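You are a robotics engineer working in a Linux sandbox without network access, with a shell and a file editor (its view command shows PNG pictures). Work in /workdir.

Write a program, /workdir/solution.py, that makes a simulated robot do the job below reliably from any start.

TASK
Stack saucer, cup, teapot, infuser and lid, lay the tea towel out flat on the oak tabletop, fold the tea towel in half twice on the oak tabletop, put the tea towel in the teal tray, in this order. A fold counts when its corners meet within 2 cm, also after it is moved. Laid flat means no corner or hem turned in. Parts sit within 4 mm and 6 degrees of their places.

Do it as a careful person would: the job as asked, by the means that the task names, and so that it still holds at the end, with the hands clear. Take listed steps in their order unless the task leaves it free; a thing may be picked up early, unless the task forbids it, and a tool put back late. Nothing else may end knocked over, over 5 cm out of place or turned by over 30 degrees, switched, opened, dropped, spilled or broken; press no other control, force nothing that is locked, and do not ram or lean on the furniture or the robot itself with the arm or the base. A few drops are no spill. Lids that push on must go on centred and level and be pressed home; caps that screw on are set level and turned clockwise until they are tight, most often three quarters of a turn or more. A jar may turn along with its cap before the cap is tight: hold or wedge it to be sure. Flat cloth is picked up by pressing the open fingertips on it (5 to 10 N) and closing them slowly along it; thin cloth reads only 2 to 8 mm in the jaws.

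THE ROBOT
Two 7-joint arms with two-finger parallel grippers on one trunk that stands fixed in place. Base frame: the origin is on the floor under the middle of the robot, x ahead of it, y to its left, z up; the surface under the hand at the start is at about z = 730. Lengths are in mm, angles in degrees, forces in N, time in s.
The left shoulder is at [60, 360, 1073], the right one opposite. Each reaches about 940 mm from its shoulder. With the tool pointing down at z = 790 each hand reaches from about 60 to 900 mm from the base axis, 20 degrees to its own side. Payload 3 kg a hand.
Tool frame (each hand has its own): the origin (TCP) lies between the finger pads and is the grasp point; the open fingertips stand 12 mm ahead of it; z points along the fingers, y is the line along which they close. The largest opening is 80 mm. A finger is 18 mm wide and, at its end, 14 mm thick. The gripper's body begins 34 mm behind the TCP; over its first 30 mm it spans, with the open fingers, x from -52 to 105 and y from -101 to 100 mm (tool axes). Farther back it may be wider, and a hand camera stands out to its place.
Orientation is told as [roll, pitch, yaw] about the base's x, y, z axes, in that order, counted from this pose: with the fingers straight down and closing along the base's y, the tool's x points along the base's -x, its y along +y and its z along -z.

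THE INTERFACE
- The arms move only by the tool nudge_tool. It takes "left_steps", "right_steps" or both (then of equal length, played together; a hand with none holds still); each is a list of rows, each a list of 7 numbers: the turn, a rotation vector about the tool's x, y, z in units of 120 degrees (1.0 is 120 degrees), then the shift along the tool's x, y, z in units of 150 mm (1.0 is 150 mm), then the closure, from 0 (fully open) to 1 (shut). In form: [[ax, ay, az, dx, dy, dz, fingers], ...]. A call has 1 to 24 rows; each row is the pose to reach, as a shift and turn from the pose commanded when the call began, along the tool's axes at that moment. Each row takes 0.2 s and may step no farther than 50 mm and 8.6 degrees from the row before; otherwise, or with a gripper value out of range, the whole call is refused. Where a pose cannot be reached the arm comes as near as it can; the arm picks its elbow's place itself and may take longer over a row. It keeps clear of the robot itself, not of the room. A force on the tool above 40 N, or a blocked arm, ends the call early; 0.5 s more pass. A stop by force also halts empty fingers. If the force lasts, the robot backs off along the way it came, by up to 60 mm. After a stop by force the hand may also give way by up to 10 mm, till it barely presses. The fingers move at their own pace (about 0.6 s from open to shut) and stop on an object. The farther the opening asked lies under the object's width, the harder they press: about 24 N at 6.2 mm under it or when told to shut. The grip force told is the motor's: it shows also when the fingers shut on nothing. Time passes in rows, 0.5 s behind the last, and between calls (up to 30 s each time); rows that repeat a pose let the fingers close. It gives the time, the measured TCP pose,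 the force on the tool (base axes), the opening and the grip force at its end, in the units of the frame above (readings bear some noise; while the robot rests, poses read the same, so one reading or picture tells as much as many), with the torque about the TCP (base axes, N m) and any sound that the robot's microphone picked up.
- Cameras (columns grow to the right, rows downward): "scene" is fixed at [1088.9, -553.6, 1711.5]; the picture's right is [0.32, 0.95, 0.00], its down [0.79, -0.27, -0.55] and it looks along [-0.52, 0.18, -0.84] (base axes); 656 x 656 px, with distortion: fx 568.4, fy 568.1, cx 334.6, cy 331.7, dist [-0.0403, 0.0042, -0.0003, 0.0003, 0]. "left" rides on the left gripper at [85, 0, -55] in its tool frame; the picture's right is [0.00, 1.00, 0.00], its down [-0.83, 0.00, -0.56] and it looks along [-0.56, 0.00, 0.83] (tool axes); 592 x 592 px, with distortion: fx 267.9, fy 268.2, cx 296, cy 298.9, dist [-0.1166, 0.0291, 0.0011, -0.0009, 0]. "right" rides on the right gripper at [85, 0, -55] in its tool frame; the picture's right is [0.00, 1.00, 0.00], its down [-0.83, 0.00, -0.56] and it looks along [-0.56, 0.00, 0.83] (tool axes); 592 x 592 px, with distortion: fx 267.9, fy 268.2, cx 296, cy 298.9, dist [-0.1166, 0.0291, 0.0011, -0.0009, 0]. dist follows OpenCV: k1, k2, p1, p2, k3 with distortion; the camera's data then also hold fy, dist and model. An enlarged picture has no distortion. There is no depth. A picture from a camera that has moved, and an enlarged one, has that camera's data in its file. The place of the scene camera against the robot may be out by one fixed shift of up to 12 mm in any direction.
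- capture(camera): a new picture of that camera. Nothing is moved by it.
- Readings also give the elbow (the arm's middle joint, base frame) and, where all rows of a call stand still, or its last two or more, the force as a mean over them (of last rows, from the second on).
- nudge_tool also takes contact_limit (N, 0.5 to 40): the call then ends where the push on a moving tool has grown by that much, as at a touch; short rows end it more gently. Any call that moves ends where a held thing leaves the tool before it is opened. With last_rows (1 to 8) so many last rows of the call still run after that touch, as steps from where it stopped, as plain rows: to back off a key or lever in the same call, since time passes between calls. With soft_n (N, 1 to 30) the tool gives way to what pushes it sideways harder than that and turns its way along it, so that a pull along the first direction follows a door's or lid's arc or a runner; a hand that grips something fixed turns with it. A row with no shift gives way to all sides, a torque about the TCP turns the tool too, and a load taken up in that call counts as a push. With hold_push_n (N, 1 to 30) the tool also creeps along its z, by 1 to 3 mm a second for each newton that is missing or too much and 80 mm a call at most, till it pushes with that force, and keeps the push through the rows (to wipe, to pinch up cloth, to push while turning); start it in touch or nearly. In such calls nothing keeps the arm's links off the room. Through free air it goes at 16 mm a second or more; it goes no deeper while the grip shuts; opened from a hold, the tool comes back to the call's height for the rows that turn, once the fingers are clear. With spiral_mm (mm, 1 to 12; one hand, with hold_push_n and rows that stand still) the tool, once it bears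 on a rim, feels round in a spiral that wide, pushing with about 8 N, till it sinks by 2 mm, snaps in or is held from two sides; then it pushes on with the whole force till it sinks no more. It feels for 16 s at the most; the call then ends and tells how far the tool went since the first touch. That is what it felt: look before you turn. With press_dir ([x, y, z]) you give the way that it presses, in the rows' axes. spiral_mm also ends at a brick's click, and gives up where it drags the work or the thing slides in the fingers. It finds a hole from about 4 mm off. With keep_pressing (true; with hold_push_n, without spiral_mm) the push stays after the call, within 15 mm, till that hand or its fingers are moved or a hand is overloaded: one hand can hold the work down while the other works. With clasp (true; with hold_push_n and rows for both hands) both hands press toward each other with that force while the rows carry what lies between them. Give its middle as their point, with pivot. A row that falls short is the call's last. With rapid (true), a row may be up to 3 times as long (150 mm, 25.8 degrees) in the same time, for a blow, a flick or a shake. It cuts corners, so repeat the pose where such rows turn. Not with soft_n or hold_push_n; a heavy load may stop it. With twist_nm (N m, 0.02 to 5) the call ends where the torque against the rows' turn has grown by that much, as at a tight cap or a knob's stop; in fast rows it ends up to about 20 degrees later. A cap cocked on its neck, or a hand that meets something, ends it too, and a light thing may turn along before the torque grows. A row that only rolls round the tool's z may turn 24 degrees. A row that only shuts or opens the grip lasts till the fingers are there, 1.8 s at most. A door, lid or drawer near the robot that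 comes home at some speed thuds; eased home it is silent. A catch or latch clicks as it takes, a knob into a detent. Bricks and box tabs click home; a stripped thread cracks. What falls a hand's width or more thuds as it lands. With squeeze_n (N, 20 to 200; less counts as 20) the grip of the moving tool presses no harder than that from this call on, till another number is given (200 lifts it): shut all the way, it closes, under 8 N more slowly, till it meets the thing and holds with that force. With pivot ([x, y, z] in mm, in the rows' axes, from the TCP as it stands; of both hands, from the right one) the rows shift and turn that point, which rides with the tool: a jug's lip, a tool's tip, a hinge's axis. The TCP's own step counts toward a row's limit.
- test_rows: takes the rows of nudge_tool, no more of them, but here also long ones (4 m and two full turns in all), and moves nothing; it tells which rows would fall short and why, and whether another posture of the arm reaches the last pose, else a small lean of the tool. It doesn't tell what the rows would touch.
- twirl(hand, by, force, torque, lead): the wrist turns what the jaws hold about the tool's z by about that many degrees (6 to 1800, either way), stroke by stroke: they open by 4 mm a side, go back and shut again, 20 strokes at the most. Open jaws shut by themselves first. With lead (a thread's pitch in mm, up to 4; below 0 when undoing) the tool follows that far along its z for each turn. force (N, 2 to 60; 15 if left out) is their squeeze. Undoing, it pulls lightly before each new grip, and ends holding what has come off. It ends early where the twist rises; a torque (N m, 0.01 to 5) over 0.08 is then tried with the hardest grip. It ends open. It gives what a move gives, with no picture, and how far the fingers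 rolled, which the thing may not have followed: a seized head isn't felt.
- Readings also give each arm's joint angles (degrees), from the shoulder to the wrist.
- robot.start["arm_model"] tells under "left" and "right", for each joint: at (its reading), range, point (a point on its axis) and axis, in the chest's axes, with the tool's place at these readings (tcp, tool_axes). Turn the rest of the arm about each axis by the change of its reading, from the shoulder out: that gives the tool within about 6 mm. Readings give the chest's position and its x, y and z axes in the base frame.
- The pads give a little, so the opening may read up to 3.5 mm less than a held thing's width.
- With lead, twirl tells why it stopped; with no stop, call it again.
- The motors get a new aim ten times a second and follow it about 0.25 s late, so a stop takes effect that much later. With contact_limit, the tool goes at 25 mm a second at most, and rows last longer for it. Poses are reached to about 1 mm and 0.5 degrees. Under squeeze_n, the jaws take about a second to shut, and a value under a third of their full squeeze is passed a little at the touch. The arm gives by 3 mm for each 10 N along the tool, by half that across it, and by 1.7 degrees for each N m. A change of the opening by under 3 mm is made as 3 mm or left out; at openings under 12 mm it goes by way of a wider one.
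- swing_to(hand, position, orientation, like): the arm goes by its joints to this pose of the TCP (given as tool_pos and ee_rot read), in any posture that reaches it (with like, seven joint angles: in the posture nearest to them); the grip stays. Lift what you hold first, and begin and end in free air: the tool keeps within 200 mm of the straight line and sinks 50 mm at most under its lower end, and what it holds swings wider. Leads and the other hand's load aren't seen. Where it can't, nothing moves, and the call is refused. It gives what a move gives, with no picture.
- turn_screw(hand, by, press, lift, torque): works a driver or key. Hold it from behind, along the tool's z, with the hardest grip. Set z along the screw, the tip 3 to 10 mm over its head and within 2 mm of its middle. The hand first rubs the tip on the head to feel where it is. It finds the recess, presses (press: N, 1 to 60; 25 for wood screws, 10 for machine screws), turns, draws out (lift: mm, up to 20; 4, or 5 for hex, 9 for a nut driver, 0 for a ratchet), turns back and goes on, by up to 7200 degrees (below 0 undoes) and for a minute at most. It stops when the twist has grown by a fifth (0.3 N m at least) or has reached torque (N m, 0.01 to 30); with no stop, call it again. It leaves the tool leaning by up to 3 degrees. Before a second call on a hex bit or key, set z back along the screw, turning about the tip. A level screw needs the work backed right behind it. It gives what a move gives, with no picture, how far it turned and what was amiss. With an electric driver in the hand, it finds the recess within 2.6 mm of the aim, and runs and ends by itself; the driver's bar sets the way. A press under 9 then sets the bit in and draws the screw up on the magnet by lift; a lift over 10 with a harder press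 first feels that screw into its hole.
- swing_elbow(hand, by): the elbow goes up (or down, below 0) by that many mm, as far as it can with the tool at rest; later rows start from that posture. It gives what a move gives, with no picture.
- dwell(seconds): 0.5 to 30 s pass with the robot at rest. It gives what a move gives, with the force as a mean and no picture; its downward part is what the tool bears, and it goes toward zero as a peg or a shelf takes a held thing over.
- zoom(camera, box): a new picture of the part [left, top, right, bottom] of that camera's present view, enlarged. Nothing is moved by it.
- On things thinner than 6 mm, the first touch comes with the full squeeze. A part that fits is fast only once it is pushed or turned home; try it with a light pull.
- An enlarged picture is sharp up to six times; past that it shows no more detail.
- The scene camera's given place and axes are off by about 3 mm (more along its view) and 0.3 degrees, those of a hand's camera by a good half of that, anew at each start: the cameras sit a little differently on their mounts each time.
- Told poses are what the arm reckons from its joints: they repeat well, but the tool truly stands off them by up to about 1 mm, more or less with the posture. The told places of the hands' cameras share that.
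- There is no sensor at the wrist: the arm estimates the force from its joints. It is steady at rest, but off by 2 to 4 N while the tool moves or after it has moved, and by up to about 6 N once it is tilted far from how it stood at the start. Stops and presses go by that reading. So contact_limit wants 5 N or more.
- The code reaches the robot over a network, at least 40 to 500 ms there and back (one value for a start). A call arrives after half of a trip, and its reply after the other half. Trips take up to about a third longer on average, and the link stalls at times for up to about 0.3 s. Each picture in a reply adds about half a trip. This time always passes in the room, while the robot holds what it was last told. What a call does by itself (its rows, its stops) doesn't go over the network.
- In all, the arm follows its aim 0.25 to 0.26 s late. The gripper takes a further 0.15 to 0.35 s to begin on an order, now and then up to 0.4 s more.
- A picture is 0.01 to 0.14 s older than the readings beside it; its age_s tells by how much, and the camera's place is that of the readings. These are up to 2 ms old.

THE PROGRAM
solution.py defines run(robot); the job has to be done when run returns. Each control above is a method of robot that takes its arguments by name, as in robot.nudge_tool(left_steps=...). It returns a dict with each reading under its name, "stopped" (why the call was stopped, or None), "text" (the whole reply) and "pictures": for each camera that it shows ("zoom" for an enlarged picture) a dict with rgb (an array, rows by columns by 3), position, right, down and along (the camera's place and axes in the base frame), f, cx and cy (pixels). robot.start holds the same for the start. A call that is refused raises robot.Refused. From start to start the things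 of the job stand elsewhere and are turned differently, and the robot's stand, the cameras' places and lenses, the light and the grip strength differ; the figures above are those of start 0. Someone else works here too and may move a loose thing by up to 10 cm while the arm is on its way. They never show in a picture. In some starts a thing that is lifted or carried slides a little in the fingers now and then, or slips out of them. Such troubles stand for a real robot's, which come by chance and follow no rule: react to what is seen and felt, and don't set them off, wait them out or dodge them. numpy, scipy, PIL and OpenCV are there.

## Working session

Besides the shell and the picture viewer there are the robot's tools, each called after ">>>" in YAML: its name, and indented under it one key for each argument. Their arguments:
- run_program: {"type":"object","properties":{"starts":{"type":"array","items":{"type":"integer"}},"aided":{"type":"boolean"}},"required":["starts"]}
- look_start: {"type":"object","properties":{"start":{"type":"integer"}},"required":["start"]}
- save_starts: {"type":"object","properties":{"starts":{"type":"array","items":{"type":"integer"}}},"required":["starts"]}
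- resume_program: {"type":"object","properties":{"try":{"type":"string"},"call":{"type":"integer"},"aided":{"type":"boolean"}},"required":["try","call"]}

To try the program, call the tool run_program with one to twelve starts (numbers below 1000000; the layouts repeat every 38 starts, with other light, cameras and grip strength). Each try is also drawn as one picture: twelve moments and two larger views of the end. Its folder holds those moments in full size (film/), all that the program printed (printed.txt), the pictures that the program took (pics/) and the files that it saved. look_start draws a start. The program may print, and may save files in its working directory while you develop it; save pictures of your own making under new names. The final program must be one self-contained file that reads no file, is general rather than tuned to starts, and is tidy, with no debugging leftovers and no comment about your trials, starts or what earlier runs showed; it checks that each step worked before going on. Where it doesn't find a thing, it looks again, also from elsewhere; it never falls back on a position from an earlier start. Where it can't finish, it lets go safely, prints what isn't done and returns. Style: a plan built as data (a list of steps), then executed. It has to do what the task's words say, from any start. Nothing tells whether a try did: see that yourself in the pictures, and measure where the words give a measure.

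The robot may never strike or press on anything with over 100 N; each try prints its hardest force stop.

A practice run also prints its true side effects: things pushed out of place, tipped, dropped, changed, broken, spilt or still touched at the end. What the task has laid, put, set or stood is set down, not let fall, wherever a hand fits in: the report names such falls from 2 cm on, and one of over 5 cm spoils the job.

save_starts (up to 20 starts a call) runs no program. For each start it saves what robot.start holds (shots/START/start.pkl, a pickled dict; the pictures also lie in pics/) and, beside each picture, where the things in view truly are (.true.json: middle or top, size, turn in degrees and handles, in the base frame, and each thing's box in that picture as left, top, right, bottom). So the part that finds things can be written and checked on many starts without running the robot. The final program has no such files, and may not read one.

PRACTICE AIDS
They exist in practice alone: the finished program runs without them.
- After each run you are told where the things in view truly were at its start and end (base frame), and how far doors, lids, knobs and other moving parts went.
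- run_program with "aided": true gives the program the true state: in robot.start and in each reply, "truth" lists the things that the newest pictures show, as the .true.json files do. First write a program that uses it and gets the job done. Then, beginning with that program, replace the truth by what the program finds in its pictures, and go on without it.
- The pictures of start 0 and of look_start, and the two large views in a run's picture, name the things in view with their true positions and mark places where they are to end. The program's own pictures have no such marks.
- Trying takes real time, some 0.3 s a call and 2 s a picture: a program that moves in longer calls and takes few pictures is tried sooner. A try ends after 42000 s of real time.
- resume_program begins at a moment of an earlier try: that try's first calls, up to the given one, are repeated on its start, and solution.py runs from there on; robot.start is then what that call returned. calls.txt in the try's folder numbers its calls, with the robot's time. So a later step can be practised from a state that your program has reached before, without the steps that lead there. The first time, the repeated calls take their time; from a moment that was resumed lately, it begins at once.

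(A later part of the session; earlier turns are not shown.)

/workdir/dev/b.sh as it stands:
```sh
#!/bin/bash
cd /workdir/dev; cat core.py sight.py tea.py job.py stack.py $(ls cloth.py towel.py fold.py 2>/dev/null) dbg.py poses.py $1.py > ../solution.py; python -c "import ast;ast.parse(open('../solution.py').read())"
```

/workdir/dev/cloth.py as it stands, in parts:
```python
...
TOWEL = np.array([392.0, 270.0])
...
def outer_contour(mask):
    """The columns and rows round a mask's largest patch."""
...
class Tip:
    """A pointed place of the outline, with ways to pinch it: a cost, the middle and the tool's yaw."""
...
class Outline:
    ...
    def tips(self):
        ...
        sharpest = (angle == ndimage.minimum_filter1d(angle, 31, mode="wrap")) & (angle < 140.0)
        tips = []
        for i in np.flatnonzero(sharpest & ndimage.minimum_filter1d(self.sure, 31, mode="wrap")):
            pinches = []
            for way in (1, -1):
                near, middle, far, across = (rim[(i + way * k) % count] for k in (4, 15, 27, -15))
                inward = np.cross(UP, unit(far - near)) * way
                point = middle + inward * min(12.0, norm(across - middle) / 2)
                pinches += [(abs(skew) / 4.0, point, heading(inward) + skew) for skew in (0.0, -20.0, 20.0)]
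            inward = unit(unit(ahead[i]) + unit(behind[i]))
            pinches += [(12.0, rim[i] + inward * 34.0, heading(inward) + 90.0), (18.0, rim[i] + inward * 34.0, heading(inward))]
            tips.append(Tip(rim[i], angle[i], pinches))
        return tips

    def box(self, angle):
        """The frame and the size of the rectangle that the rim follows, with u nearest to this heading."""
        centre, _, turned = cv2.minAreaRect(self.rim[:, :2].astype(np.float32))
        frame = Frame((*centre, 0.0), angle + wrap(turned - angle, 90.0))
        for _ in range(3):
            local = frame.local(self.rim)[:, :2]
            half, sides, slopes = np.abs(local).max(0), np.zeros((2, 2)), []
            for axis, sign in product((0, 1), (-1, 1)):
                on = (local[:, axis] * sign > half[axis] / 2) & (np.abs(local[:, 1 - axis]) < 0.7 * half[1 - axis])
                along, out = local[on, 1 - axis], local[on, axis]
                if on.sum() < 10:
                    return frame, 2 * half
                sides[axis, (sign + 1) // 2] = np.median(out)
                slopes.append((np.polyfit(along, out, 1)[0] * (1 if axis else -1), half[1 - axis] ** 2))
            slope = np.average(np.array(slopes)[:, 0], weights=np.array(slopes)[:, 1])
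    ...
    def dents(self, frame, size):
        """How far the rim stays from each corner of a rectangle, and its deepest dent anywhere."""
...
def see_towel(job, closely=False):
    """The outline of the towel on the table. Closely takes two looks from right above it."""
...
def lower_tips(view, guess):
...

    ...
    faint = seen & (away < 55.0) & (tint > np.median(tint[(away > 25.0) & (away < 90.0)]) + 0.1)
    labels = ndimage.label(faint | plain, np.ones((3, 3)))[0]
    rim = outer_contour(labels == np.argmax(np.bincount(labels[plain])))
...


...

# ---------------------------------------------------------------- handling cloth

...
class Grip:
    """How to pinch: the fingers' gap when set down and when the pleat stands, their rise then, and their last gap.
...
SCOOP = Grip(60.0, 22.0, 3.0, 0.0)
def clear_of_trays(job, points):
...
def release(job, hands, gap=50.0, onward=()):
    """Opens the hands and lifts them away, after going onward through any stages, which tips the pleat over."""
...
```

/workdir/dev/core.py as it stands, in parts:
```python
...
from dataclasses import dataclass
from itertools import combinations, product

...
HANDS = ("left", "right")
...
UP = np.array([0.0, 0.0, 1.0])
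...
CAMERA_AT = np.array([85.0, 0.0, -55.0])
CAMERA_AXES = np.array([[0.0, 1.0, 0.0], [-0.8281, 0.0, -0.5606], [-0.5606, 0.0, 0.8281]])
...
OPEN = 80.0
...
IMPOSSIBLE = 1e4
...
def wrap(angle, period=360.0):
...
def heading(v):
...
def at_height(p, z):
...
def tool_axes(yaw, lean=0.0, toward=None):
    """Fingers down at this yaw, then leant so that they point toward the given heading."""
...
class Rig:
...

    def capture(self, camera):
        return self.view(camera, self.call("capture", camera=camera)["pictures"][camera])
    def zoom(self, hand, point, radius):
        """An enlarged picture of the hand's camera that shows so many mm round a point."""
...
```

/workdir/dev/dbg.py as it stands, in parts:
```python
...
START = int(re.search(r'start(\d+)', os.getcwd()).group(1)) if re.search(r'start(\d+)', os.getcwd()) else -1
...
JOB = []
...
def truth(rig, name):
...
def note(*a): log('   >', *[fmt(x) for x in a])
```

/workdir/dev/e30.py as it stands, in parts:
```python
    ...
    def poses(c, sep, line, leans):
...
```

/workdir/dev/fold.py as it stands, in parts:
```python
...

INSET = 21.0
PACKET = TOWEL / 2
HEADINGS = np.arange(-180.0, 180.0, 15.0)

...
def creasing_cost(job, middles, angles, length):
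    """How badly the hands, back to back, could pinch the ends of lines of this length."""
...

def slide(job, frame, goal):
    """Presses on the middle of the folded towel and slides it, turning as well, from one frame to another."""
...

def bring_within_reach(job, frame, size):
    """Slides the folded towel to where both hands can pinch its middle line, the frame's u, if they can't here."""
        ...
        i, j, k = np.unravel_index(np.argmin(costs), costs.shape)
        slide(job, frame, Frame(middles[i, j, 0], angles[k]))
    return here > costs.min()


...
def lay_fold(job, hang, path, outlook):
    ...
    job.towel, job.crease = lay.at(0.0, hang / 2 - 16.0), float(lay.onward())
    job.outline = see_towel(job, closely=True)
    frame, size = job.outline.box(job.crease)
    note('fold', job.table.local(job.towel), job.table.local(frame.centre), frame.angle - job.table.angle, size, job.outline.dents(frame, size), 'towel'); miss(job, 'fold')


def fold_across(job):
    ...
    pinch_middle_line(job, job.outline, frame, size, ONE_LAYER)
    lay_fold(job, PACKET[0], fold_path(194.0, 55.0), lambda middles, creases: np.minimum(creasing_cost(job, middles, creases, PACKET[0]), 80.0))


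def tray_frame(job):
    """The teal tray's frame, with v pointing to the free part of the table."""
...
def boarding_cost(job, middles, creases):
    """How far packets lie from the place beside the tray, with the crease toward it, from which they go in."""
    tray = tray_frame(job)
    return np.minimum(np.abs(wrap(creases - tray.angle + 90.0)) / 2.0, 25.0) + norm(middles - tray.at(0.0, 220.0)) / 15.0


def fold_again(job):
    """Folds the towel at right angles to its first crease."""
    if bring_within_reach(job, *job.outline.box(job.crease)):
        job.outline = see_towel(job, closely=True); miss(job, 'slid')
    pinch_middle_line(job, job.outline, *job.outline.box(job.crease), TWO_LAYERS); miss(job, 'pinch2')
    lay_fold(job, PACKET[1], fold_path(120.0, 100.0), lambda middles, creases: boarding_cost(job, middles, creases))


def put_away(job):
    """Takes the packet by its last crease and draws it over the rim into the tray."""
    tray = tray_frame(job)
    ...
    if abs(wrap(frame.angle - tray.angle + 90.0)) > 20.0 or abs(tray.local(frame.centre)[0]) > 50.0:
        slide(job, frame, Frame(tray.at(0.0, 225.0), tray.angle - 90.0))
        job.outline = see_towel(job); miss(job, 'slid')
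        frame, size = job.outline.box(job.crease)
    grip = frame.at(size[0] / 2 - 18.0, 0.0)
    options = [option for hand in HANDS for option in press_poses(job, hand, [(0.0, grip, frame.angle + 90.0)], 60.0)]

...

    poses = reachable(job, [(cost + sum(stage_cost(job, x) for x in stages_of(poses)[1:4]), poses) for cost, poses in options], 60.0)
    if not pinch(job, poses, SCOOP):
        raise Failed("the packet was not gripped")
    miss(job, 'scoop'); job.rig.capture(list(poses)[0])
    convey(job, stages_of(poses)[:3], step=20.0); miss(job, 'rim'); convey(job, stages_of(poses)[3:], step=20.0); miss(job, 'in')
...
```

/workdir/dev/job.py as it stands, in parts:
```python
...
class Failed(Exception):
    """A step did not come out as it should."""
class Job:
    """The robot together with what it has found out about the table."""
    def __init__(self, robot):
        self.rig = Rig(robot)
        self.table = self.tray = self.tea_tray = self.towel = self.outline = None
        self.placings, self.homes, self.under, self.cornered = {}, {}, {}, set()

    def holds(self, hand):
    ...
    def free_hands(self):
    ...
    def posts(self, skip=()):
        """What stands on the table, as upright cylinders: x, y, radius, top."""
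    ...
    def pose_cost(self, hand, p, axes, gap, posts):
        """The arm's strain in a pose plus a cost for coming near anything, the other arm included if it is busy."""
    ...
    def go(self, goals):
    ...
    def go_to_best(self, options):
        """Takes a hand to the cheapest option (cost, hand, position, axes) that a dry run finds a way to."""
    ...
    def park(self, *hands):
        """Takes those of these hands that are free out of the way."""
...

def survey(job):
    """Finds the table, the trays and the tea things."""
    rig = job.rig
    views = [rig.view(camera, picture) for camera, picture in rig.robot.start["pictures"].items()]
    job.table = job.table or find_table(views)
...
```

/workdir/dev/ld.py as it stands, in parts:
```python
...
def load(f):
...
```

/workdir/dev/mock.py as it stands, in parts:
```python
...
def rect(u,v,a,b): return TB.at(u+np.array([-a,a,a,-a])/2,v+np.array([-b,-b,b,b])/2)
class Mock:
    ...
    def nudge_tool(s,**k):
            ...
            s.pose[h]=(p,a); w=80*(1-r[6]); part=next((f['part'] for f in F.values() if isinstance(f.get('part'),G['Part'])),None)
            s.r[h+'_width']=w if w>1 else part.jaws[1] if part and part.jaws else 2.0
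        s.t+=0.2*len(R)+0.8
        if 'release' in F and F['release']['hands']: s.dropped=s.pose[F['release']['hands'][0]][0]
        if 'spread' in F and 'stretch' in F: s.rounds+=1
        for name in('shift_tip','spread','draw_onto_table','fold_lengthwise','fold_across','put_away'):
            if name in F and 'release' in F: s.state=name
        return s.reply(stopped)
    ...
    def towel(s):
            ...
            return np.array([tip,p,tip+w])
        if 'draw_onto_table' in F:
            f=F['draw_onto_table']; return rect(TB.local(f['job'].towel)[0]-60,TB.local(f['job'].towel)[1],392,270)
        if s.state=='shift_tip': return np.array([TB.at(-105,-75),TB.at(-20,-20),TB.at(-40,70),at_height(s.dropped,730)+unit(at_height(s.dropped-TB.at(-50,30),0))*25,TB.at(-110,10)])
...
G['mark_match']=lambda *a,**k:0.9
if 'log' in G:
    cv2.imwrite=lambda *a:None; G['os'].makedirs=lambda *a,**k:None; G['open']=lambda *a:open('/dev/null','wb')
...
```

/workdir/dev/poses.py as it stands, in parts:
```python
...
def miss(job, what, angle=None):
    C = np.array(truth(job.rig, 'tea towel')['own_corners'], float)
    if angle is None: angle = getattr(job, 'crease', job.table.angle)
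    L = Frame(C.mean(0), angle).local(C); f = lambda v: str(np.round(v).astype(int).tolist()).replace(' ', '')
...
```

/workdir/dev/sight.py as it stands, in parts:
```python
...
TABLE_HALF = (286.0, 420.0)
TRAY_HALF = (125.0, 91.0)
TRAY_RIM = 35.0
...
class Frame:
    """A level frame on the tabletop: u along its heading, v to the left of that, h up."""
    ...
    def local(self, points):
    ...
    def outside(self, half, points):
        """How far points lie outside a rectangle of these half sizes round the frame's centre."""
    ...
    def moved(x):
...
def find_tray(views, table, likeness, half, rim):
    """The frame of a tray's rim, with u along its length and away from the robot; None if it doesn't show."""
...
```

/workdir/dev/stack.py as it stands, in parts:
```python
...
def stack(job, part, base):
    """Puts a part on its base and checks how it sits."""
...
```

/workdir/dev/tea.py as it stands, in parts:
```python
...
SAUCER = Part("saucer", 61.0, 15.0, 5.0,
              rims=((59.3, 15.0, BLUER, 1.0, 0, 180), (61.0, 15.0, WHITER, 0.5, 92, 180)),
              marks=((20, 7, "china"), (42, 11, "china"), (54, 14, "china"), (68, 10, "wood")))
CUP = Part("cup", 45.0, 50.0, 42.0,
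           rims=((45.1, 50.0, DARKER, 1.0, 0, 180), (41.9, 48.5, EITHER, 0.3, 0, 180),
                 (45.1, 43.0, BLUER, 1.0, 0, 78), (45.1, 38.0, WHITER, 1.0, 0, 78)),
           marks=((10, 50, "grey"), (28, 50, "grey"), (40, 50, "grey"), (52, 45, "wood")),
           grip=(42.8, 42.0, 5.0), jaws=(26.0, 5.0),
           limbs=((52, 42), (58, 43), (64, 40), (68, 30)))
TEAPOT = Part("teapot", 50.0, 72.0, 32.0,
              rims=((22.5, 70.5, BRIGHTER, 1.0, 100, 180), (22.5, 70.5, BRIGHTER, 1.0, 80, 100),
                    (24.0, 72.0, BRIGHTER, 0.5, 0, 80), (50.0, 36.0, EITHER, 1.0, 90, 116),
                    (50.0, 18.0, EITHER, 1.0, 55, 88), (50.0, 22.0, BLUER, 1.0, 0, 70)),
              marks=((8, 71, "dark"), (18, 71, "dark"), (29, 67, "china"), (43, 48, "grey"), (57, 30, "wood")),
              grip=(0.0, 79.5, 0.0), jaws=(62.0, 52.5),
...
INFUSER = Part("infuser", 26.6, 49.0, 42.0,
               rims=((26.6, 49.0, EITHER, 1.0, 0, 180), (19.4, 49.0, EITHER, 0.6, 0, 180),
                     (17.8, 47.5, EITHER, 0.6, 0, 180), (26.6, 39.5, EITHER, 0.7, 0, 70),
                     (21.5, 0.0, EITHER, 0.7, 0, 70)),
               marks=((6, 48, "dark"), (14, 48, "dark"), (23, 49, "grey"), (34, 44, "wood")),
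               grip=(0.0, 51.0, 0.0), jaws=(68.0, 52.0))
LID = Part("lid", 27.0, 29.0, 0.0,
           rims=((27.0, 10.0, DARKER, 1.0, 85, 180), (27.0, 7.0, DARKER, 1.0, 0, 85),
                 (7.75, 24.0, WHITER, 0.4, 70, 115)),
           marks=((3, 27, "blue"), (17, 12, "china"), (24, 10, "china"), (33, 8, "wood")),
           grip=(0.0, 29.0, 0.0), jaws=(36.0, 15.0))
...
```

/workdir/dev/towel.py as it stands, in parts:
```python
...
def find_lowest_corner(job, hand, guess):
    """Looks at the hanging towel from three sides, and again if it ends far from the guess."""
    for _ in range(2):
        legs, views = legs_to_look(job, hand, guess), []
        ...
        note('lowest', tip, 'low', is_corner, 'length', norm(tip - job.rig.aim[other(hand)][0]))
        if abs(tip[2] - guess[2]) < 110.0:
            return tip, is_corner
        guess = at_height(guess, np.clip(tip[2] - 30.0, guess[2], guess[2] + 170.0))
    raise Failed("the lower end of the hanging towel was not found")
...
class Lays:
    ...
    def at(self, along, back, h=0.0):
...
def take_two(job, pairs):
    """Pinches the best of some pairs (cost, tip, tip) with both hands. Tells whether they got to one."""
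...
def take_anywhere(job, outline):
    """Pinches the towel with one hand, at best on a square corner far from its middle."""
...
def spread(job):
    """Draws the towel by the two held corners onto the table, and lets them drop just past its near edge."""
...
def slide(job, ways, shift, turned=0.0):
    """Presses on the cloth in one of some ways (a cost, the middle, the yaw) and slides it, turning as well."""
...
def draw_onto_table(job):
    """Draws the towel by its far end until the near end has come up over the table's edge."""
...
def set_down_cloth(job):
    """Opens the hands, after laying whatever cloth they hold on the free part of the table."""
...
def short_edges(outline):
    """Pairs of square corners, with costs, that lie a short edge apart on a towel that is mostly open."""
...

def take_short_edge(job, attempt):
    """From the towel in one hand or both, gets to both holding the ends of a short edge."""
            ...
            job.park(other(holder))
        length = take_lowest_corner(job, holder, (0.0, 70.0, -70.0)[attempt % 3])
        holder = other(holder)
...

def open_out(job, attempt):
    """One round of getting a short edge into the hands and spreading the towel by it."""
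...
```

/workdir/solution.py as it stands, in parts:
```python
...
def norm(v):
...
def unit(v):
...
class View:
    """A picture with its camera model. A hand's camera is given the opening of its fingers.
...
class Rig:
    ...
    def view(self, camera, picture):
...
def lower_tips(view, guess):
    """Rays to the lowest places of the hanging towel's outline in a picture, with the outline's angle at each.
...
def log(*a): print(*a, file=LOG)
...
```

```bash
cd /workdir/runs; for s in 2 9 12; do grep -B7 -E '^   > lowest.*False' 042_start$s/log.txt | grep -o '^#[0-9]* capture' | tr -d '#' | awk -v s=$s '{printf "runs/042_start%d/shots/%03d.png\n", s, $1}'; done > /tmp/l.txt; cat /tmp/l.txt | tr '\n' ' '; cd ..; cat dev/mont.py; python dev/mont.py view/a.png 6 250 $(cat /tmp/l.txt)
```

```text
runs/042_start2/shots/047.png runs/042_start2/shots/049.png runs/042_start2/shots/061.png runs/042_start2/shots/063.png runs/042_start2/shots/075.png runs/042_start2/shots/077.png runs/042_start9/shots/041.png runs/042_start9/shots/043.png runs/042_start12/shots/039.png runs/042_start12/shots/041.png runs/042_start12/shots/053.png runs/042_start12/shots/055.png import sys
from PIL import Image, ImageDraw
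out, cols, size = sys.argv[1], int(sys.argv[2]), int(sys.argv[3]); fs = sys.argv[4:]
rows = (len(fs)+cols-1)//cols
im = Image.new('RGB', (cols*size, rows*size))
for i, f in enumerate(fs):
    p = Image.open(f).convert('RGB'); k = size/max(p.size); p = p.resize((int(p.size[0]*k), int(p.size[1]*k)), Image.LANCZOS)
    ImageDraw.Draw(p).text((3, 3), f.split('/')[-1], fill='red')
    im.paste(p, ((i % cols)*size, (i//cols)*size))
im.save(out)
```

View /workdir/view/a.png

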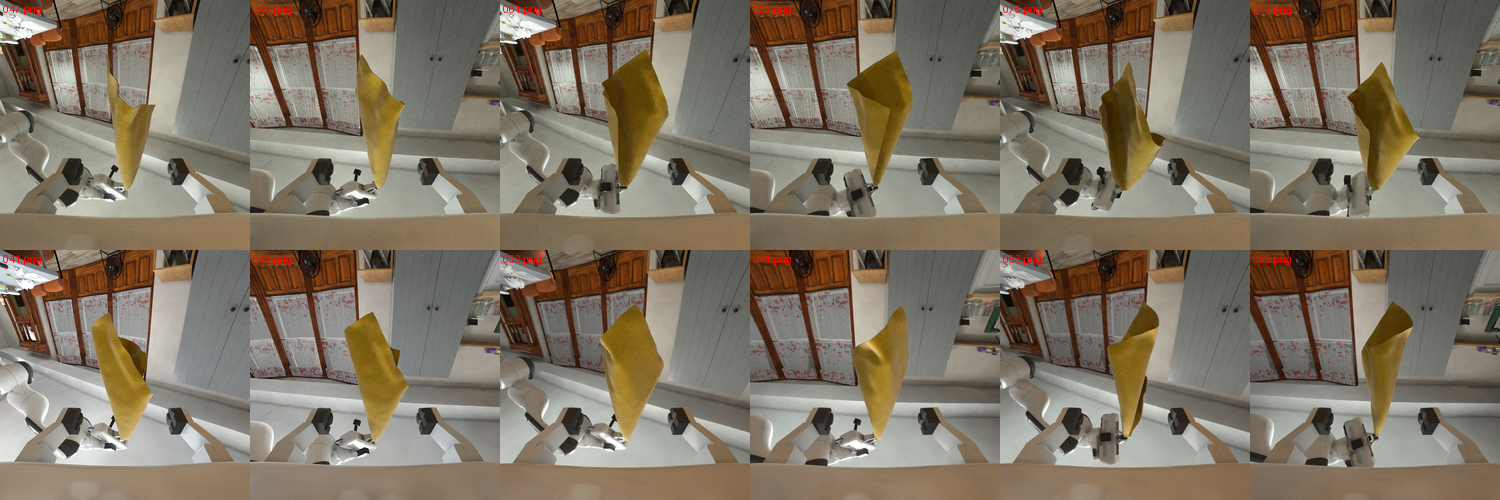

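```bash
cd /workdir/runs; for s in 2 9 12 32; do grep -B9 -E '^   > lowest.*False' 042_start$s/log.txt | grep -E '> look|> lowest' | cut -c6-60 | tr '\n' '|' | sed 's/| *look/ /g' ; echo; done; cat > /tmp/lt.py <<'E'
import sys,pickle,numpy as np,cv2
G={'__name__':'sol'}; exec(compile(open('/workdir/solution.py').read(),'solution.py','exec'),G); globals().update(G)
def ld(s,n):
    d=pickle.load(open('/workdir/runs/042_start%d/shots/%03d.pkl'%(s,n),'rb')); pic=dict(d['pic'],rgb=cv2.imread('/workdir/runs/042_start%d/shots/%03d.png'%(s,n))[...,::-1].copy())
    v=View(pic,80.); v.tones-= d['cast'] if d['cast'] is not None else 0; C=np.array(d['truth']['tea towel']['own_corners'],float); return v,C[np.argmin(C[:,2])]
for s,n in ((2,45),(2,59),(2,73),(9,39),(12,37),(12,51)):
    for k in (0,2,4):
        v,t=ld(s,n+k); guess=t+[10,10,-20]
        print(s,n+k,t,[(int(norm(np.cross(r,t-v.origin))),int(a)) for r,a in lower_tips(v,guess)])
E
cd /workdir; dev/b.sh e31; cd /tmp; python lt.py
```

```text
look LOW1[590,-11,1125] next+109  LOW1[591,-13,1124] next+110  LOW1[592,-14,1124] next+110|lowest [582.3, 69.2, 1123.9] LOW1[592,-14,1124] next+11  LOW1[663,12,1113] next+99  LOW1[665,10,1113] next+99  LOW1[664,9,1112] next+100|lowest [680.2, 7.8, 1092.5] LOW1[664,9,1112] next+100 F  LOW1[634,-12,1137] next+114  LOW1[633,-5,1137] next+114  LOW1[634,-2,1137] next+114|lowest [650.8, 21.4, 1113.5] LOW1[634,-2,1137] next+114|
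look LOW1[596,25,1139] next+78  LOW1[596,25,1139] next+79  LOW1[595,24,1139] next+79|lowest [584.1, 48.2, 1133.4] LOW1[595,24,1139] next+79 |
look LOW1[627,120,1131] next+104  LOW1[627,116,1130] next+105  LOW1[628,118,1131] next+104|lowest [670.4, 97.2, 1108.9] LOW1[628,118,1131] next+10  LOW1[662,54,1115] next+93  LOW1[675,57,1116] next+92  LOW1[677,59,1116] next+93|lowest [662.9, 79.6, 1113.2] LOW1[677,59,1116] next+93 |

2 45 [ 590.  -11. 1125.] [(7, 43)]
2 47 [ 591.  -13. 1124.] [(33, 76)]
2 49 [ 592.  -14. 1124.] [(97, 40), (81, 72), (77, 31), (72, 50)]
2 59 [ 663.   12. 1113.] [(68, 45), (124, 75), (117, 43), (56, 68)]
2 61 [ 665.   10. 1113.] [(0, 92), (87, 105)]
2 63 [ 664.    9. 1112.] [(1, 91)]
2 73 [ 634.  -12. 1137.] [(116, 23), (115, 79), (160, 66), (159, 66)]
2 75 [ 633.   -5. 1137.] [(1, 59)]
2 77 [ 634.   -2. 1137.] [(1, 77)]
9 39 [ 596.   25. 1139.] [(32, 57), (32, 57), (32, 26), (36, 107)]
9 41 [ 596.   25. 1139.] [(0, 76)]
9 43 [ 595.   24. 1139.] [(1, 96)]
12 37 [ 627.  120. 1131.] [(128, 85), (85, 83), (116, 116), (116, 116)]
12 39 [ 627.  116. 1130.] [(2, 99)]
12 41 [ 628.  118. 1131.] [(2, 77)]
12 51 [ 662.   54. 1115.] [(6, 51)]
12 53 [ 675.   57. 1116.] [(22, 4)]
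12 55 [ 677.   59. 1116.] [(2, 92)]
```

```bash
cd /workdir/dev; python - <<'E'
s=open('cloth.py').read()
a=s.index("    labels = ndimage.label(faint | plain"); b=s.index("# ---------------------------------------------------------------- handling cloth")
s=s[:a]+'''    tips = []
    for mask in (plain, faint | plain):
        labels = ndimage.label(mask, np.ones((3, 3)))[0]
        rim = outer_contour(labels == np.argmax(np.bincount(labels[plain])))
        before, after = (unit(np.roll(rim, way * 14, 0) - rim) for way in (1, -1))
        angle = np.degrees(np.arccos(np.clip(np.sum(before * after, -1), -1.0, 1.0)))
        height = rim[:, 1] + angle / 8.0
        lowest = (height == ndimage.minimum_filter1d(height, 41, mode="wrap")) & (height < height.min() + 70.0)
        tips += [(unit(points[rim[i, 1], rim[i, 0]] - view.origin), angle[i])
                 for i in sorted(np.flatnonzero(lowest), key=height.take)[:3]]
    return tips


def lowest_point(views, guess):
    """The lowest place of the hanging towel on which the views agree, and whether it is plainly a corner."""
    sightings, options = [[(view.origin, *tip) for tip in lower_tips(view, guess)] for view in views], []
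    for some in [sightings, *combinations(sightings, 2)]:
        for origins, rays, angles in (zip(*tips) for tips in product(*some)):
            off_ray = [np.eye(3) - np.outer(ray, ray) for ray in rays]
            point = np.linalg.solve(sum(off_ray), sum(x @ origin for x, origin in zip(off_ray, origins)))
            apart = max(norm(x @ (point - origin)) for x, origin in zip(off_ray, origins))
            cost = point[2] + 8.0 * apart + max(angles) / 4.0 + 90.0 * (len(views) - len(some))
            options.append((cost, point, apart < 3.0 * len(some) and max(angles) < 130.0))
    return min(options, key=lambda option: option[0])[1:]


'''+s[b:]
open('cloth.py','w').write(s)
E
cd /workdir; dev/b.sh e31; cat > /tmp/lt.py <<'E'
import sys,pickle,numpy as np,cv2,re,glob
G={'__name__':'sol'}; exec(compile(open('/workdir/solution.py').read(),'solution.py','exec'),G); globals().update(G)
def ld(d,n):
    k=pickle.load(open(d+'/shots/%03d.pkl'%n,'rb')); pic=dict(k['pic'],rgb=cv2.imread(d+'/shots/%03d.png'%n)[...,::-1].copy())
    v=View(pic,80.); v.tones-= k['cast'] if k['cast'] is not None else 0; C=np.array(k['truth']['tea towel']['own_corners'],float); return v,C[np.argmin(C[:,2])]
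for d in sorted(glob.glob('/workdir/runs/042_*')):
    L=open(d+'/log.txt').read().split('\n'); caps=[]; out=[]
    for l in L:
        m=re.match(r'#(\d+) capture',l)
        if m: caps.append(int(m.group(1)))
        if l.startswith('   > lowest'):
            vs=[ld(d,n) for n in caps[-3:]]; t=vs[-1][1]
            c=np.mean([v.origin+v.axes[2]*0 for v,_ in vs],0)
            p,ok=lowest_point([v for v,_ in vs],t+[15,-15,-20]); out.append('%d%s'%(norm(p-t),'' if ok else '?'))
    print(d[-8:],*out)
E
cd /tmp; python lt.py
```

```text
2_start0 3 5? 2
2_start1 5 4 3
_start10 2 2 25
_start12 31 1 20
_start19 2 4 20 5 3
2_start2 2 3 7 4 4 12?
_start26 31? 0 3 14 37
2_start3 13 3 4
_start32 4 4 4 4832?
2_start4 4
2_start7 4 1 7
2_start9 5 10 3 3
```

```bash
cat > /tmp/lt2.py <<'E'
exec(open('/tmp/lt.py').read().split("for d in sorted")[0])
D=[]
for d in sorted(glob.glob('/workdir/runs/042_*')+glob.glob('/workdir/runs/04[01]_*')):
    try: L=open(d+'/log.txt').read().split('\n')
    except: continue
    caps=[]
    for l in L:
        m=re.match(r'#(\d+) capture',l)
        if m: caps.append(int(m.group(1)))
        if l.startswith('   > lowest'):
            vs=[ld(d,n) for n in caps[-3:]]; t=vs[-1][1]; g=t+[15,-15,-20]
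            try: S=[[(v.origin,*x) for x in lower_tips(v,g)] for v,_ in vs]
            except Failed: continue
            O=[]
            for some in [S,*combinations(S,2)]:
                for o,r,a in (zip(*x) for x in product(*some)):
                    M=[np.eye(3)-np.outer(q,q) for q in r]; p=np.linalg.solve(sum(M),sum(x@y for x,y in zip(M,o)))
                    O.append((p[2],max(norm(x@(p-y)) for x,y in zip(M,o)),max(a),len(some),norm(p-g),norm(p-t)))
            D.append((d[-12:],caps[-1],np.array(O),max(norm(vs[0][1]-t),0)))
pickle.dump(D,open('/tmp/D.pkl','wb'))
for wa,pen,wz in product((4,8,16),(40,90,150),(1,)):
    e=[]
    for _,_,O,_ in D:
        c=wz*O[:,0]+wa*O[:,1]*np.where(O[:,3]==2,3,1)+O[:,2]/4+pen*(3-O[:,3])+1e4*(O[:,4]>250); e.append(O[np.argmin(c),5])
    e=np.array(e); print(wa,pen,len(e),(e>15).sum(),np.sort(e)[-8:].astype(int))
for n,k,O,mv in D:
    c=O[:,0]+8*O[:,1]*np.where(O[:,3]==2,3,1)+O[:,2]/4+90*(3-O[:,3])+1e4*(O[:,4]>250); b=O[np.argmin(c)]
    if b[5]>15: print(n,k,'moved',int(mv),b.round(0),'best',O[np.argmin(O[:,5])].round(0))
E
cd /tmp; python lt2.py
```

```text
4 40 61 9 [20 20 25 28 31 31 37 86]
4 90 61 9 [20 20 24 28 30 31 31 37]
4 150 61 10 [20 24 28 30 31 31 37 38]
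8 40 61 7 [14 20 22 25 28 31 31 86]
8 90 61 8 [20 20 25 28 30 31 31 37]
8 150 61 8 [20 20 24 28 30 31 31 37]
16 40 61 6 [13 14 22 25 28 31 55 86]
16 90 61 8 [20 20 25 28 31 31 37 86]
16 150 61 8 [20 20 25 28 31 31 37 44]
/040_start12 21 moved 1 [1.169e+03 1.000e+00 1.070e+02 3.000e+00 3.700e+01 2.900e+01] best [1.162e+03 1.000e+00 1.120e+02 2.000e+00 2.800e+01 2.000e+00]
s/040_start3 23 moved 1 [1202.    5.   51.    3.   44.   31.] best [1193.    4.   86.    2.   31.   25.]
/042_start10 65 moved 26 [1108.    0.  100.    2.   38.   26.] best [1110.   13.   97.    3.   36.    8.]
/042_start12 23 moved 1 [1167.    2.   98.    3.   41.   32.] best [1161.    2.  108.    2.   32.    3.]
/042_start12 55 moved 15 [1122.    4.   90.    3.   48.   21.] best [1.118e+03 1.000e+00 9.300e+01 2.000e+00 3.300e+01 4.000e+00]
/042_start19 68 moved 35 [1121.    6.   77.    3.   24.   21.] best [1122.    3.   70.    2.   30.    4.]
/042_start26 25 moved 0 [1195.    5.  164.    3.   11.   31.] best [1.207e+03 1.000e+00 1.090e+02 2.000e+00 2.900e+01 1.000e+00]
/042_start26 102 moved 39 [1134.    6.   93.    3.   63.   37.] best [1133.    0.   71.    2.   40.   12.]
```

```bash
cd /workdir/dev; python - <<'E'
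def sub(f,a,b):
    s=open(f).read(); assert s.count(a)==1,(f,a,s.count(a)); open(f,'w').write(s.replace(a,b))
sub('cloth.py','''            cost = point[2] + 8.0 * apart + max(angles) / 4.0 + 90.0 * (len(views) - len(some))
            options.append((cost, point, apart < 3.0 * len(some) and max(angles) < 130.0))
''','''            doubt = 8.0 * apart if some is sightings else 24.0 * apart + 60.0
            cost = point[2] + doubt + max(angles) / 4.0 + IMPOSSIBLE * (norm(point - guess) > 330.0)
            options.append((cost, point, doubt < 100.0 and max(angles) < 130.0))
''')
sub('towel.py','''    """Looks at the hanging towel from three sides, and again if it ends far from the guess."""
    for _ in range(2):''','''    """Looks at the hanging towel from three sides, and again if it ends far from the guess or not plainly in a corner."""
    for last in (False, True):''')
sub('towel.py','''        if abs(tip[2] - guess[2]) < 110.0:
            return tip, is_corner
        guess = at_height(guess, np.clip(tip[2] - 30.0, guess[2], guess[2] + 170.0))''','''        if abs(tip[2] - guess[2]) < 110.0 and (is_corner or last):
            return tip, is_corner
        guess = at_height(guess, np.clip(tip[2] - 30.0, guess[2] + 10.0, guess[2] + 170.0))''')
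s=open('towel.py').read()
a=s.index('def open_out(job, attempt):')
s=s[:a]+'''def far_edge(job, outline):
    """The same for the far end of a towel that is nearly flat. Spread by that end, it is turned over."""
    frame, size = outline.box(job.table.angle)
    tips = []
    for side in (-1.0, 1.0):
        point = outline.rim[np.argmin(norm(outline.rim - frame.at(size[0] / 2, side * size[1] / 2)))]
        middle = point - frame.u * 30.0 - frame.v * side * 12.0
        tips.append(Tip(point, 90.0, [(abs(skew) / 4.0, middle, frame.angle + 90.0 + skew) for skew in (0.0, -20.0, 20.0)]))
    nearly_flat = outline.area > 0.85 * TOWEL.prod() and size[0] > size[1] and norm(tips[0].point - tips[1].point) > 215.0
    return [(0.0, *tips)] * bool(nearly_flat)


def open_out(job):
    """One round of getting a short edge into the hands and spreading the towel by it."""
    job.rounds += 1
    if len(job.free_hands()) < 2:
        take_short_edge(job)
    elif job.respread < 2 and (take_two(job, far_edge(job, job.outline))
                               or job.respread == 0 and take_two(job, short_edges(job.outline))):
        job.respread += 1
    else:
        job.respread = 0
        take_anywhere(job, job.outline)
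        take_short_edge(job)
    spread(job)
    draw_onto_table(job)


def lies_flat(job):
    """Looks at the towel, from close by if it is about open, and tells whether no corner or hem is turned in."""
    job.outline = see_towel(job, closely=job.rounds > 0)
    frame, size = job.outline.box(job.table.angle)
    corners, deepest = job.outline.dents(frame, size)
    note('flat', job.table.local(frame.centre), frame.angle - job.table.angle, size, corners, deepest, 'towel')
    on_top = job.table.outside(TABLE_HALF, job.outline.rim).max() < 6.0 and clear_of_trays(job, job.outline.rim).min() > -6.0
    return on_top and np.all(size > TOWEL - 7.0) and max(corners.max(), deepest) < 10.0


def lay_flat(job):
    """Opens the towel out once, from however it lies or hangs, and checks it. After a failure it is set down first."""
    if job.stuck:
        set_down_cloth(job)
    if len(job.free_hands()) == 2:
        release(job, [hand for hand in HANDS if job.rig.gap[hand] < OPEN], OPEN)
        job.outline = job.outline or see_towel(job)
    open_out(job)
    if not lies_flat(job):
        raise Failed("a corner or hem of the towel is turned in")
'''
s=s.replace("def take_short_edge(job, attempt):","def take_short_edge(job):").replace("(0.0, 70.0, -70.0)[attempt % 3]","(-70.0, 0.0, 70.0)[job.rounds % 3]")
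s=s.replace('''    """Looks at the towel, from close by if it is about open, and tells whether no corner or hem is turned in."""
    job.outline = see_towel(job, closely=job.rounds > 0)''','''    """Looks at the towel from right above and tells whether it lies on the tabletop with nothing turned in."""
    job.outline = see_towel(job, closely=True)''')
s=s.replace('''checks it. After a failure it is set down first."""
    if job.stuck:
        set_down_cloth(job)''','''checks it."""
    if len(job.failures) > 1 and job.failures[-1] == job.failures[-2]:
        set_down_cloth(job)''')
open('towel.py','w').write(s)
sub('job.py','''        self.table = self.tray = self.tea_tray = self.towel = self.outline = None
        self.placings, self.homes, self.under, self.cornered = {}, {}, {}, set()
''','''        self.table = self.tray = self.tea_tray = None
        self.placings, self.homes, self.under = {}, {}, {}
        self.towel = self.outline = self.crease = None
        self.cornered, self.rounds, self.respread = set(), 0, 0
        self.failures = []
''')
sub('job.py','''def survey(job):''','''def see_tray(job):
    """Finds the teal tray again, since it may have been moved."""
    views = []
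    for place in (job.tray.centre, job.table.at(-60.0, -220.0), job.table.at(60.0, -240.0)):
        views.append(job.look(place, 400.0))
        tray = find_tray(views, job.table, tealness, TRAY_HALF, TRAY_RIM)
        if tray:
            note('tray seen', tray, job.tray)
            job.tray = tray
            return
    raise Failed("the teal tray was not found")


def survey(job):''')
sub('cloth.py','''    rig = job.rig
    job.go({hand: (p + UP * 60.0, axes, gap) for hand, (p, axes) in poses.items()})''','''    rig, job.outline = job.rig, None
    job.go({hand: (p + UP * 60.0, axes, gap) for hand, (p, axes) in poses.items()})''')
s=open('fold.py').read()
a=s.index('def slide(job, frame, goal):'); b=s.index('def bring_within_reach')
s=s[:a]+'''def move_folded(job, frame, goal):
    """Slides the folded towel by its middle from one frame to another, and looks at it there."""
    turned = wrap(goal.angle - frame.angle)
    slide(job, [(0.0, frame.centre, frame.angle + yaw) for yaw in (0.0, 90.0)], goal.centre - frame.centre, turned)
    job.towel, job.crease = goal.centre, job.crease + turned
    job.outline = see_towel(job, closely=True); miss(job, 'slid')


def check_fold(job, wanted):
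    """Checks that the towel's outline is the rectangle that a fold of this size gives."""
    frame, size = job.outline.box(job.crease)
    corners, deepest = job.outline.dents(frame, size)
    note('fold', job.table.local(job.towel), job.table.local(frame.centre), frame.angle - job.table.angle, size, corners, deepest, job.outline.area / wanted.prod(), 'towel'); miss(job, 'fold'); study(job)
    if np.abs(size - wanted).max() > 22.0 or deepest > 25.0:
        raise Failed("the towel's edges do not meet")


'''+s[b:]
s=s.replace('''        slide(job, frame, Frame(middles[i, j, 0], angles[k]))
    return here > costs.min()
''','''        move_folded(job, frame, Frame(middles[i, j, 0], angles[k]))
''')
s=s.replace('''    job.outline = see_towel(job, closely=True)
    frame, size = job.outline.box(job.crease)
    note('fold', job.table.local(job.towel), job.table.local(frame.centre), frame.angle - job.table.angle, size, job.outline.dents(frame, size), 'towel'); miss(job, 'fold')
''','''    job.outline = see_towel(job, closely=True)
''')
s=s.replace('''creasing_cost(job, middles, creases, PACKET[0]), 80.0))
''','''creasing_cost(job, middles, creases, PACKET[0]), 80.0))
    check_fold(job, TOWEL / (2, 1) + 4.0)
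''')
s=s.replace('''    if bring_within_reach(job, *job.outline.box(job.crease)):
        job.outline = see_towel(job, closely=True); miss(job, 'slid')
''','''    bring_within_reach(job, *job.outline.box(job.crease))
''')
s=s.replace('''boarding_cost(job, middles, creases))


def put_away''','''boarding_cost(job, middles, creases))
    check_fold(job, PACKET[::-1] + 4.0)


def put_away''')
s=s.replace('''    tray = tray_frame(job)
    frame, size = job.outline.box(job.crease)
    if abs(wrap''','''    see_tray(job)
    tray = tray_frame(job)
    frame, size = job.outline.box(job.crease)
    if abs(wrap''')
s=s.replace('''        slide(job, frame, Frame(tray.at(0.0, 225.0), tray.angle - 90.0))
        job.outline = see_towel(job); miss(job, 'slid')
''','''        move_folded(job, frame, Frame(tray.at(0.0, 225.0), tray.angle - 90.0))
''')
s=s.replace("grip = frame.at(size[0] / 2 - 18.0, 0.0)","grip = frame.at(size[0] / 2 - SCOOP_IN, 0.0)").replace("frame.angle + 90.0)], 60.0)]","frame.angle + 90.0)], SCOOP.gap)]").replace("for cost, poses in options], 60.0)","for cost, poses in options], SCOOP.gap)")
s=s.replace("miss(job, 'scoop'); job.rig.capture(list(poses)[0])","miss(job, 'scoop')")
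s=s.replace("INSET = 21.0\n","INSET = 21.0\nSCOOP_IN = 18.0\n")
s=s.rstrip('\n')+'''; study(job)
    if tray.outside(TRAY_HALF, job.outline.rim).max() > 0.0 or job.outline.area < 0.85 * PACKET.prod():
        raise Failed("the towel does not lie inside the tray")
'''
open('fold.py','w').write(s)
open('main.py','w').write('''

# ---------------------------------------------------------------- the plan

@dataclass
class Step:
    """What is to be done, by which action, how often it may be tried, and how many steps to go back if it fails."""
    what: str
    action: object
    tries: int
    back: int = 0


PLAN = [
    Step("find the table and the things on it", survey, 2),
    Step("stand the cup on the saucer", partial(stack, part=CUP, base=SAUCER), 4),
    Step("stand the teapot on the cup", partial(stack, part=TEAPOT, base=CUP), 4),
    Step("put the infuser in the teapot", partial(stack, part=INFUSER, base=TEAPOT), 4),
    Step("put the lid on the infuser", partial(stack, part=LID, base=INFUSER), 4),
    Step("find where the teal tray leaves room", see_tray, 1),
    Step("lay the tea towel out flat", lay_flat, 16),
    Step("fold the tea towel in half", fold_across, 5, back=1),
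    Step("fold the tea towel in half again", fold_again, 4, back=2),
    Step("put the tea towel in the teal tray", put_away, 3, back=3),
]


def leave(job):
    """Sets down whatever the hands still hold and takes them clear."""
    for action in (set_down_cloth, lambda job: job.park("left"), lambda job: job.park("right")):
        try:
            action(job)
        except (Failed, job.rig.robot.Refused) as failure:
            print("While leaving:", failure)


def run(robot):
    job, index, tries = Job(robot), 0, [0] * len(PLAN)
    begin(job)
    while index < len(PLAN) and tries[index] < PLAN[index].tries and go_on(job, PLAN[index]):
        step = PLAN[index]
        tries[index] += 1
        try:
            step.action(job)
            index += 1
        except (Failed, robot.Refused) as failure:
            note('FAILED', step.what, failure, job.rig.reading['time_s'])
            job.failures.append(str(failure))
            index -= step.back
    leave(job)
    for step in PLAN[index:]:
        print("Not done:", step.what)
''')
sub('core.py','from itertools import','from functools import partial\nfrom itertools import')
open('hooks.py','w').write('''
LIMIT = 300.0
T0 = []
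def begin(job):
    JOB.append(job)
    global SCOOP, SCOOP_IN
    if START % 2: SCOOP, SCOOP_IN = Grip(46.0, 18.0, 3.0, 0.0), 10.0
def go_on(job, step):
    t = job.rig.reading['time_s']; note('STEP', step.what, t)
    if step.action is lay_flat:
        T0.append(t)
        return t - T0[0] < LIMIT
    return True
def study(job):
    try:
        C = np.array(truth(job.rig, 'tea towel')['own_corners'], float); mid = job.outline.middle
        if norm(C - C.mean(0)).max() > 70: return
        c = C.mean(0); out = heading(mid - c); posts, options = job.posts(), []
        for hand, dy, lean in product(HANDS, (0., 25., -25.), (-10., 5., 20.)):
            axes = tool_axes(out + dy + 180.0, -lean); p = c - axes @ (CAMERA_AXES[2] * 200. + CAMERA_AT)
            axes2 = tool_axes(out + dy, lean); p2 = c - axes2 @ (CAMERA_AXES[2] * 200. + CAMERA_AT)
            for q, a in ((p, axes), (p2, axes2)):
                look = a @ CAMERA_AXES[2]
                if np.dot(look[:2], (mid - c)[:2]) > 0: options.append((job.pose_cost(hand, q, a, OPEN, posts) + abs(dy) / 3 - 40 * look[2] + norm(q - job.rig.aim[hand][0]) / 100, hand, q, a))
        hand = job.go_to_best(options); job.rig.zoom(hand, c, 45.0); note('study', 'towel')
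    except Failed as e: note('study failed', e)
''')
open('dev_main.py','w').write('''
_run = run
def run(robot):
    try: _run(robot)
    except Exception:
        import traceback; log(traceback.format_exc())
''')
open('b.sh','w').write('''#!/bin/bash
cd /workdir/dev; cat core.py sight.py tea.py job.py stack.py cloth.py towel.py fold.py main.py dbg.py poses.py hooks.py ${1:-dev_main}.py > ../solution.py; python -c "import ast;ast.parse(open('../solution.py').read())"
''')
s=open('mock.py').read()
s=s.replace("s.r[h+'_width']=w if w>1 else part.jaws[1] if part and part.jaws else 2.0","s.r[h+'_width']=w if w>1 else part.jaws[1] if part and part.jaws else 2.0\n            if 'lay_fold' in F: s.lay=(F['lay_fold'].get('lay'),F['lay_fold']['hang'])")
s=s.replace("('shift_tip','spread','draw_onto_table','fold_lengthwise','fold_across','put_away')","('spread','draw_onto_table','fold_across','fold_again','put_away')").replace("if name in F and 'release' in F: s.state=name","if name in F and 'release' in F and 'move_folded' not in F: s.state=name")
a=s.index("        if 'draw_onto_table' in F:\n"); b=s.index("    def capture(")
s=s[:a]+'''        J=G['JOB'][0]
        def fr(a,b): return Frame(J.towel,J.crease).at(np.array([-a,a,a,-a])/2,np.array([-b,-b,b,b])/2)
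        if s.state=='draw_onto_table' and s.rounds==1: return np.array([TB.at(-276,-160),TB.at(60,-160),TB.at(116,-100),TB.at(116,110),TB.at(-276,110)])
        if s.state=='fold_across' or (s.state=='fold_again' and 'bring_within_reach' in F): return fr(199,275)
        if s.state=='fold_again': return fr(140,198)
        if s.state=='put_away': return G['tray_frame'](J).at(np.array([-99,99,99,-99]),np.array([-70,-70,70,70]))
        if s.state=='heap': return TB.at([-70,-105,-20,80,-10],[30,-75,-40,100,70])
        return rect(-120,G['lane'](J),340,270) if s.state=='spread' else rect(-80,G['lane'](J),397,273)
'''+s[b:]
s=s.replace("if 'log' in G:","G['study']=lambda job:None; G['START']=N; G['LIMIT']=900\nif 'log' in G:")
open('mock.py','w').write(s)
E
./b.sh; cd /tmp; (python /workdir/dev/mock.py 3 -v | grep -E '^   > (STEP|FAILED|choose|reach|flat|fold|within|draw|tray)|state|Trace' | cut -c1-170 | tail -n +12) & python /workdir/dev/mock.py 0; wait
```

```text
^^^^^^^^^^^^^^^^^^^^^^^^^^^^^^^^^^^^^^^^^^^^^^^^^^^
  File "solution.py", line 1475, in pinch
    press(job, poses, grip.gap, PINCH_FORCE, grip.narrow); miss(job, 'narrow')
                                                           ~~~~^^^^^^^^^^^^^^^
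  File "solution.py", line 2268, in miss
    L = Frame(C.mean(0), angle).local(C); f = lambda v: str(np.round(v).astype(int).tolist()).replace(' ', '')
        ~~~~~^^^^^^^^^^^^^^^^^^
  File "solution.py", line 379, in __init__
    self.centre, self.angle = at_height(centre, TABLE_Z), float(angle)
                                                          ~~~~~^^^^^^^
TypeError: float() argument must be a string or a real number, not 'NoneType'

0 state heap sim s 177 calls 111 cpu 23
```

```bash
cd /workdir/dev; sed -i "s/angle = getattr(job, 'crease', job.table.angle)/angle = job.table.angle if job.crease is None else job.crease/" poses.py; sed -i "s/press(job, poses, grip.gap, PINCH_FORCE, grip.narrow); miss(job, 'narrow')/press(job, poses, grip.gap, PINCH_FORCE, grip.narrow)/" cloth.py; ./b.sh; cd /tmp; (python /workdir/dev/mock.py 3 -v | grep -E '^   > (STEP|FAILED|choose|reach|flat|fold|within|draw|tray)|state|Trace' | cut -c1-150 | tail -n +6) & python /workdir/dev/mock.py 0 -v > /tmp/m0.txt; wait; grep -E '^   > (STEP|FAILED|choose|reach|within|draw|tray)|state|Trace' /tmp/m0.txt | cut -c1-150 | tail -n +8
```

```text
   > STEP find where the teal tray leaves room 154.60
   > tray seen frame[531.0, -350.0] 0.0 frame[531.0, -350.0] 0.1
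   > STEP lay the tea towel out flat 161.20
   > reach 0 35.21 ((l [52.9, 78.2] -35.69 0.08))
   > choose hand the towel over 7.94 284.74 ((l [-100.0, 104.0, 630.0] -90) (r [-100.0, -145.0, 630.0] 89))
   > choose hang the towel by its  3.07 58.00 ((l [119.0, 205.0, 105.0] -90) (r [119.0, -244.0, 105.0] 89))
   > reach 0 16.40 ((l [-18.8, -106.9] -34.68 10.00))
   > choose spread the towel 7.75 30.25 ((l [-318.0, 77.0, 40.0] -81) (r [-318.0, -157.0, 40.0] 73))
   > draw -0.00 [31.7, -39.8, 0.0] [98.0, -40.0, 0.0]
   > reach 0 0.56 ((r [31.7, -39.8] -0.00 0.08))
   > flat [-80.2, -25.5, 0.0] -0.40 [392.8, 271.6] [1.6, 2.9, 40.8, 1.7] 28.37 TRUE[[-59,19,1],[-82,-68,12],[-72,0,40],[97,97,1]] 0.29
   > FAILED lay the tea towel out flat a corner or hem of the towel is turned in 297.80
   > STEP lay the tea towel out flat 297.80
   > reach 0 19.71 ((l [85.4, 96.6] -90.40 0.08) (r [56.1, -121.8] 89.60 0.08))
   > choose spread the towel 6.43 24.10 ((l [-318.0, 77.0, 40.0] -82) (r [-318.0, -157.0, 40.0] 97))
   > draw 0.04 [31.3, -39.8, 0.0] [98.0, -40.0, 0.0]
   > reach 0 0.72 ((r [31.3, -39.8] 0.04 0.08))
   > flat [-78.8, -39.0, 0.0] -0.00 [399.0, 274.6] [2.1, 2.0, 2.0, 2.0] 0.96 TRUE[[-59,19,1],[-82,-68,12],[-72,0,40],[97,97,1]] 0.29
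   > STEP fold the tea towel in half 351.20
   > reach 0 15.52 ((l [-78.7, 77.2] -90.00 0.08) (r [-78.8, -155.3] -270.00 0.08))
   > choose lay the fold down 42.12 15.14 ((l [-305.0, 56.0, 35.0] -90) (r [-305.0, -176.0, 35.0] 90))
   > fold [-177.8, -59.5, 2.0] [-177.8, -59.4, 0.0] -180.00 [201.0, 276.3] [2.0, 2.2, 2.0, 1.0] 0.96 1.01 TRUE[[-59,19,1],[-82,-68,12],[-72,0,40],[97,
   > STEP fold the tea towel in half again 388.40
   > within 37.74 68.29
   > reach 0 33.81 ((l [-98.3, -59.4] -180.02 10.00) (r [-257.3, -59.4] -0.02 10.00))
   > choose lay the fold down 62.80 11.38 ((l [125.0, 19.0, 35.0] -89) (r [125.0, -139.0, 35.0] 90))
   > fold [28.5, -60.0, 2.0] [28.5, -60.0, 0.0] 0.00 [142.5, 199.5] [2.0, 2.0, 2.0, 2.0] 0.70 1.02 TRUE[[-59,19,1],[-82,-68,12],[-72,0,40],[97,97,1]] 
   > STEP put the tea towel in the teal tray 427.40
   > tray seen frame[531.0, -349.9] -0.0 frame[531.0, -350.0] 0.0
   > reach 0 0.33 ((l [28.5, -60.0] 0.00 0.08))
   > reach 0 41.92 ((r [-79.5, -136.3] 0.00 0.08))
   > tray [-99.5, -69.8, 2.0] [98.5, 69.7, 2.0] TRUE[[-59,19,1],[-82,-68,12],[-72,0,40],[97,97,1]] 0.29
3 state put_away sim s 486 calls 266 cpu 38
   > STEP lay the tea towel out flat 166.80
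   > reach 0 35.41 ((r [53.6, 79.2] -35.75 0.08))
   > choose hand the towel over 6.38 205.00 ((l [-19.0, 225.0, 630.0] -90) (r [-19.0, -25.0, 630.0] 90))
   > choose hang the towel by its  2.39 32.02 ((l [19.0, 145.0, 105.0] -90) (r [19.0, -304.0, 105.0] 89))
   > reach 0 8.80 ((r [-118.2, 6.4] 34.68 0.08))
   > choose spread the towel 56.47 29.52 ((l [-306.0, 57.0, 40.0] -43) (r [-305.0, -177.0, 40.0] 80))
   > draw -0.00 [31.7, -48.0, 0.0] [98.0, -48.0, 0.0]
   > reach 0 0.98 ((r [31.7, -48.0] 0.00 0.08))
   > FAILED lay the tea towel out flat a corner or hem of the towel is turned in 297.40
   > STEP lay the tea towel out flat 297.40
   > reach 0 55.30 ((l [-246.0, 98.3] -70.22 0.08) (r [-246.0, -149.3] 90.00 0.08))
   > choose spread the towel 41.83 21.52 ((l [-317.0, 69.0, 40.0] -160) (r [-317.0, -165.0, 40.0] 89))
   > draw -0.07 [31.7, -48.0, 0.0] [98.0, -48.0, 0.0]
   > reach 0 1.15 ((r [31.7, -48.0] -0.07 0.08))
   > STEP fold the tea towel in half 358.80
   > reach 0 52.84 ((l [-78.8, 68.4] -90.00 10.00) (r [-78.7, -164.2] 90.00 10.00))
   > choose lay the fold down 189.99 -0.04 
   > choose lay the fold down 204.29 14.84 ((l [-305.0, 56.0, 35.0] -90) (r [-304.0, -176.0, 35.0] 89))
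   > STEP fold the tea towel in half again 401.60
   > within 304.99 89.09
   > reach 0 0.25 ((r [-177.8, -60.7] -89.88 0.08))
   > reach 0 50.61 ((l [-79.6, 76.5] -104.88 10.00) (r [-120.4, -76.9] 75.12 0.08))
   > choose lay the fold down 102.70 11.25 ((l [-285.0, 19.0, 35.0] -89) (r [-285.0, -139.0, 35.0] 90))
   > STEP put the tea towel in the teal tray 458.20
   > tray seen frame[481.1, -699.9] 0.0 frame[480.9, -699.9] -0.1
   > reach 0 0.17 ((r [-188.3, -60.0] -90.00 0.08))
   > reach 0 37.15 ((r [-79.5, -128.2] 0.00 0.08))
   > tray [-98.4, -69.9, 2.0] [98.2, 69.7, 2.0] TRUE[[-73,0,7],[-113,-64,1],[-33,-48,28],[109,95,1]] 0.26
0 state put_away sim s 506 calls 274 cpu 39
```

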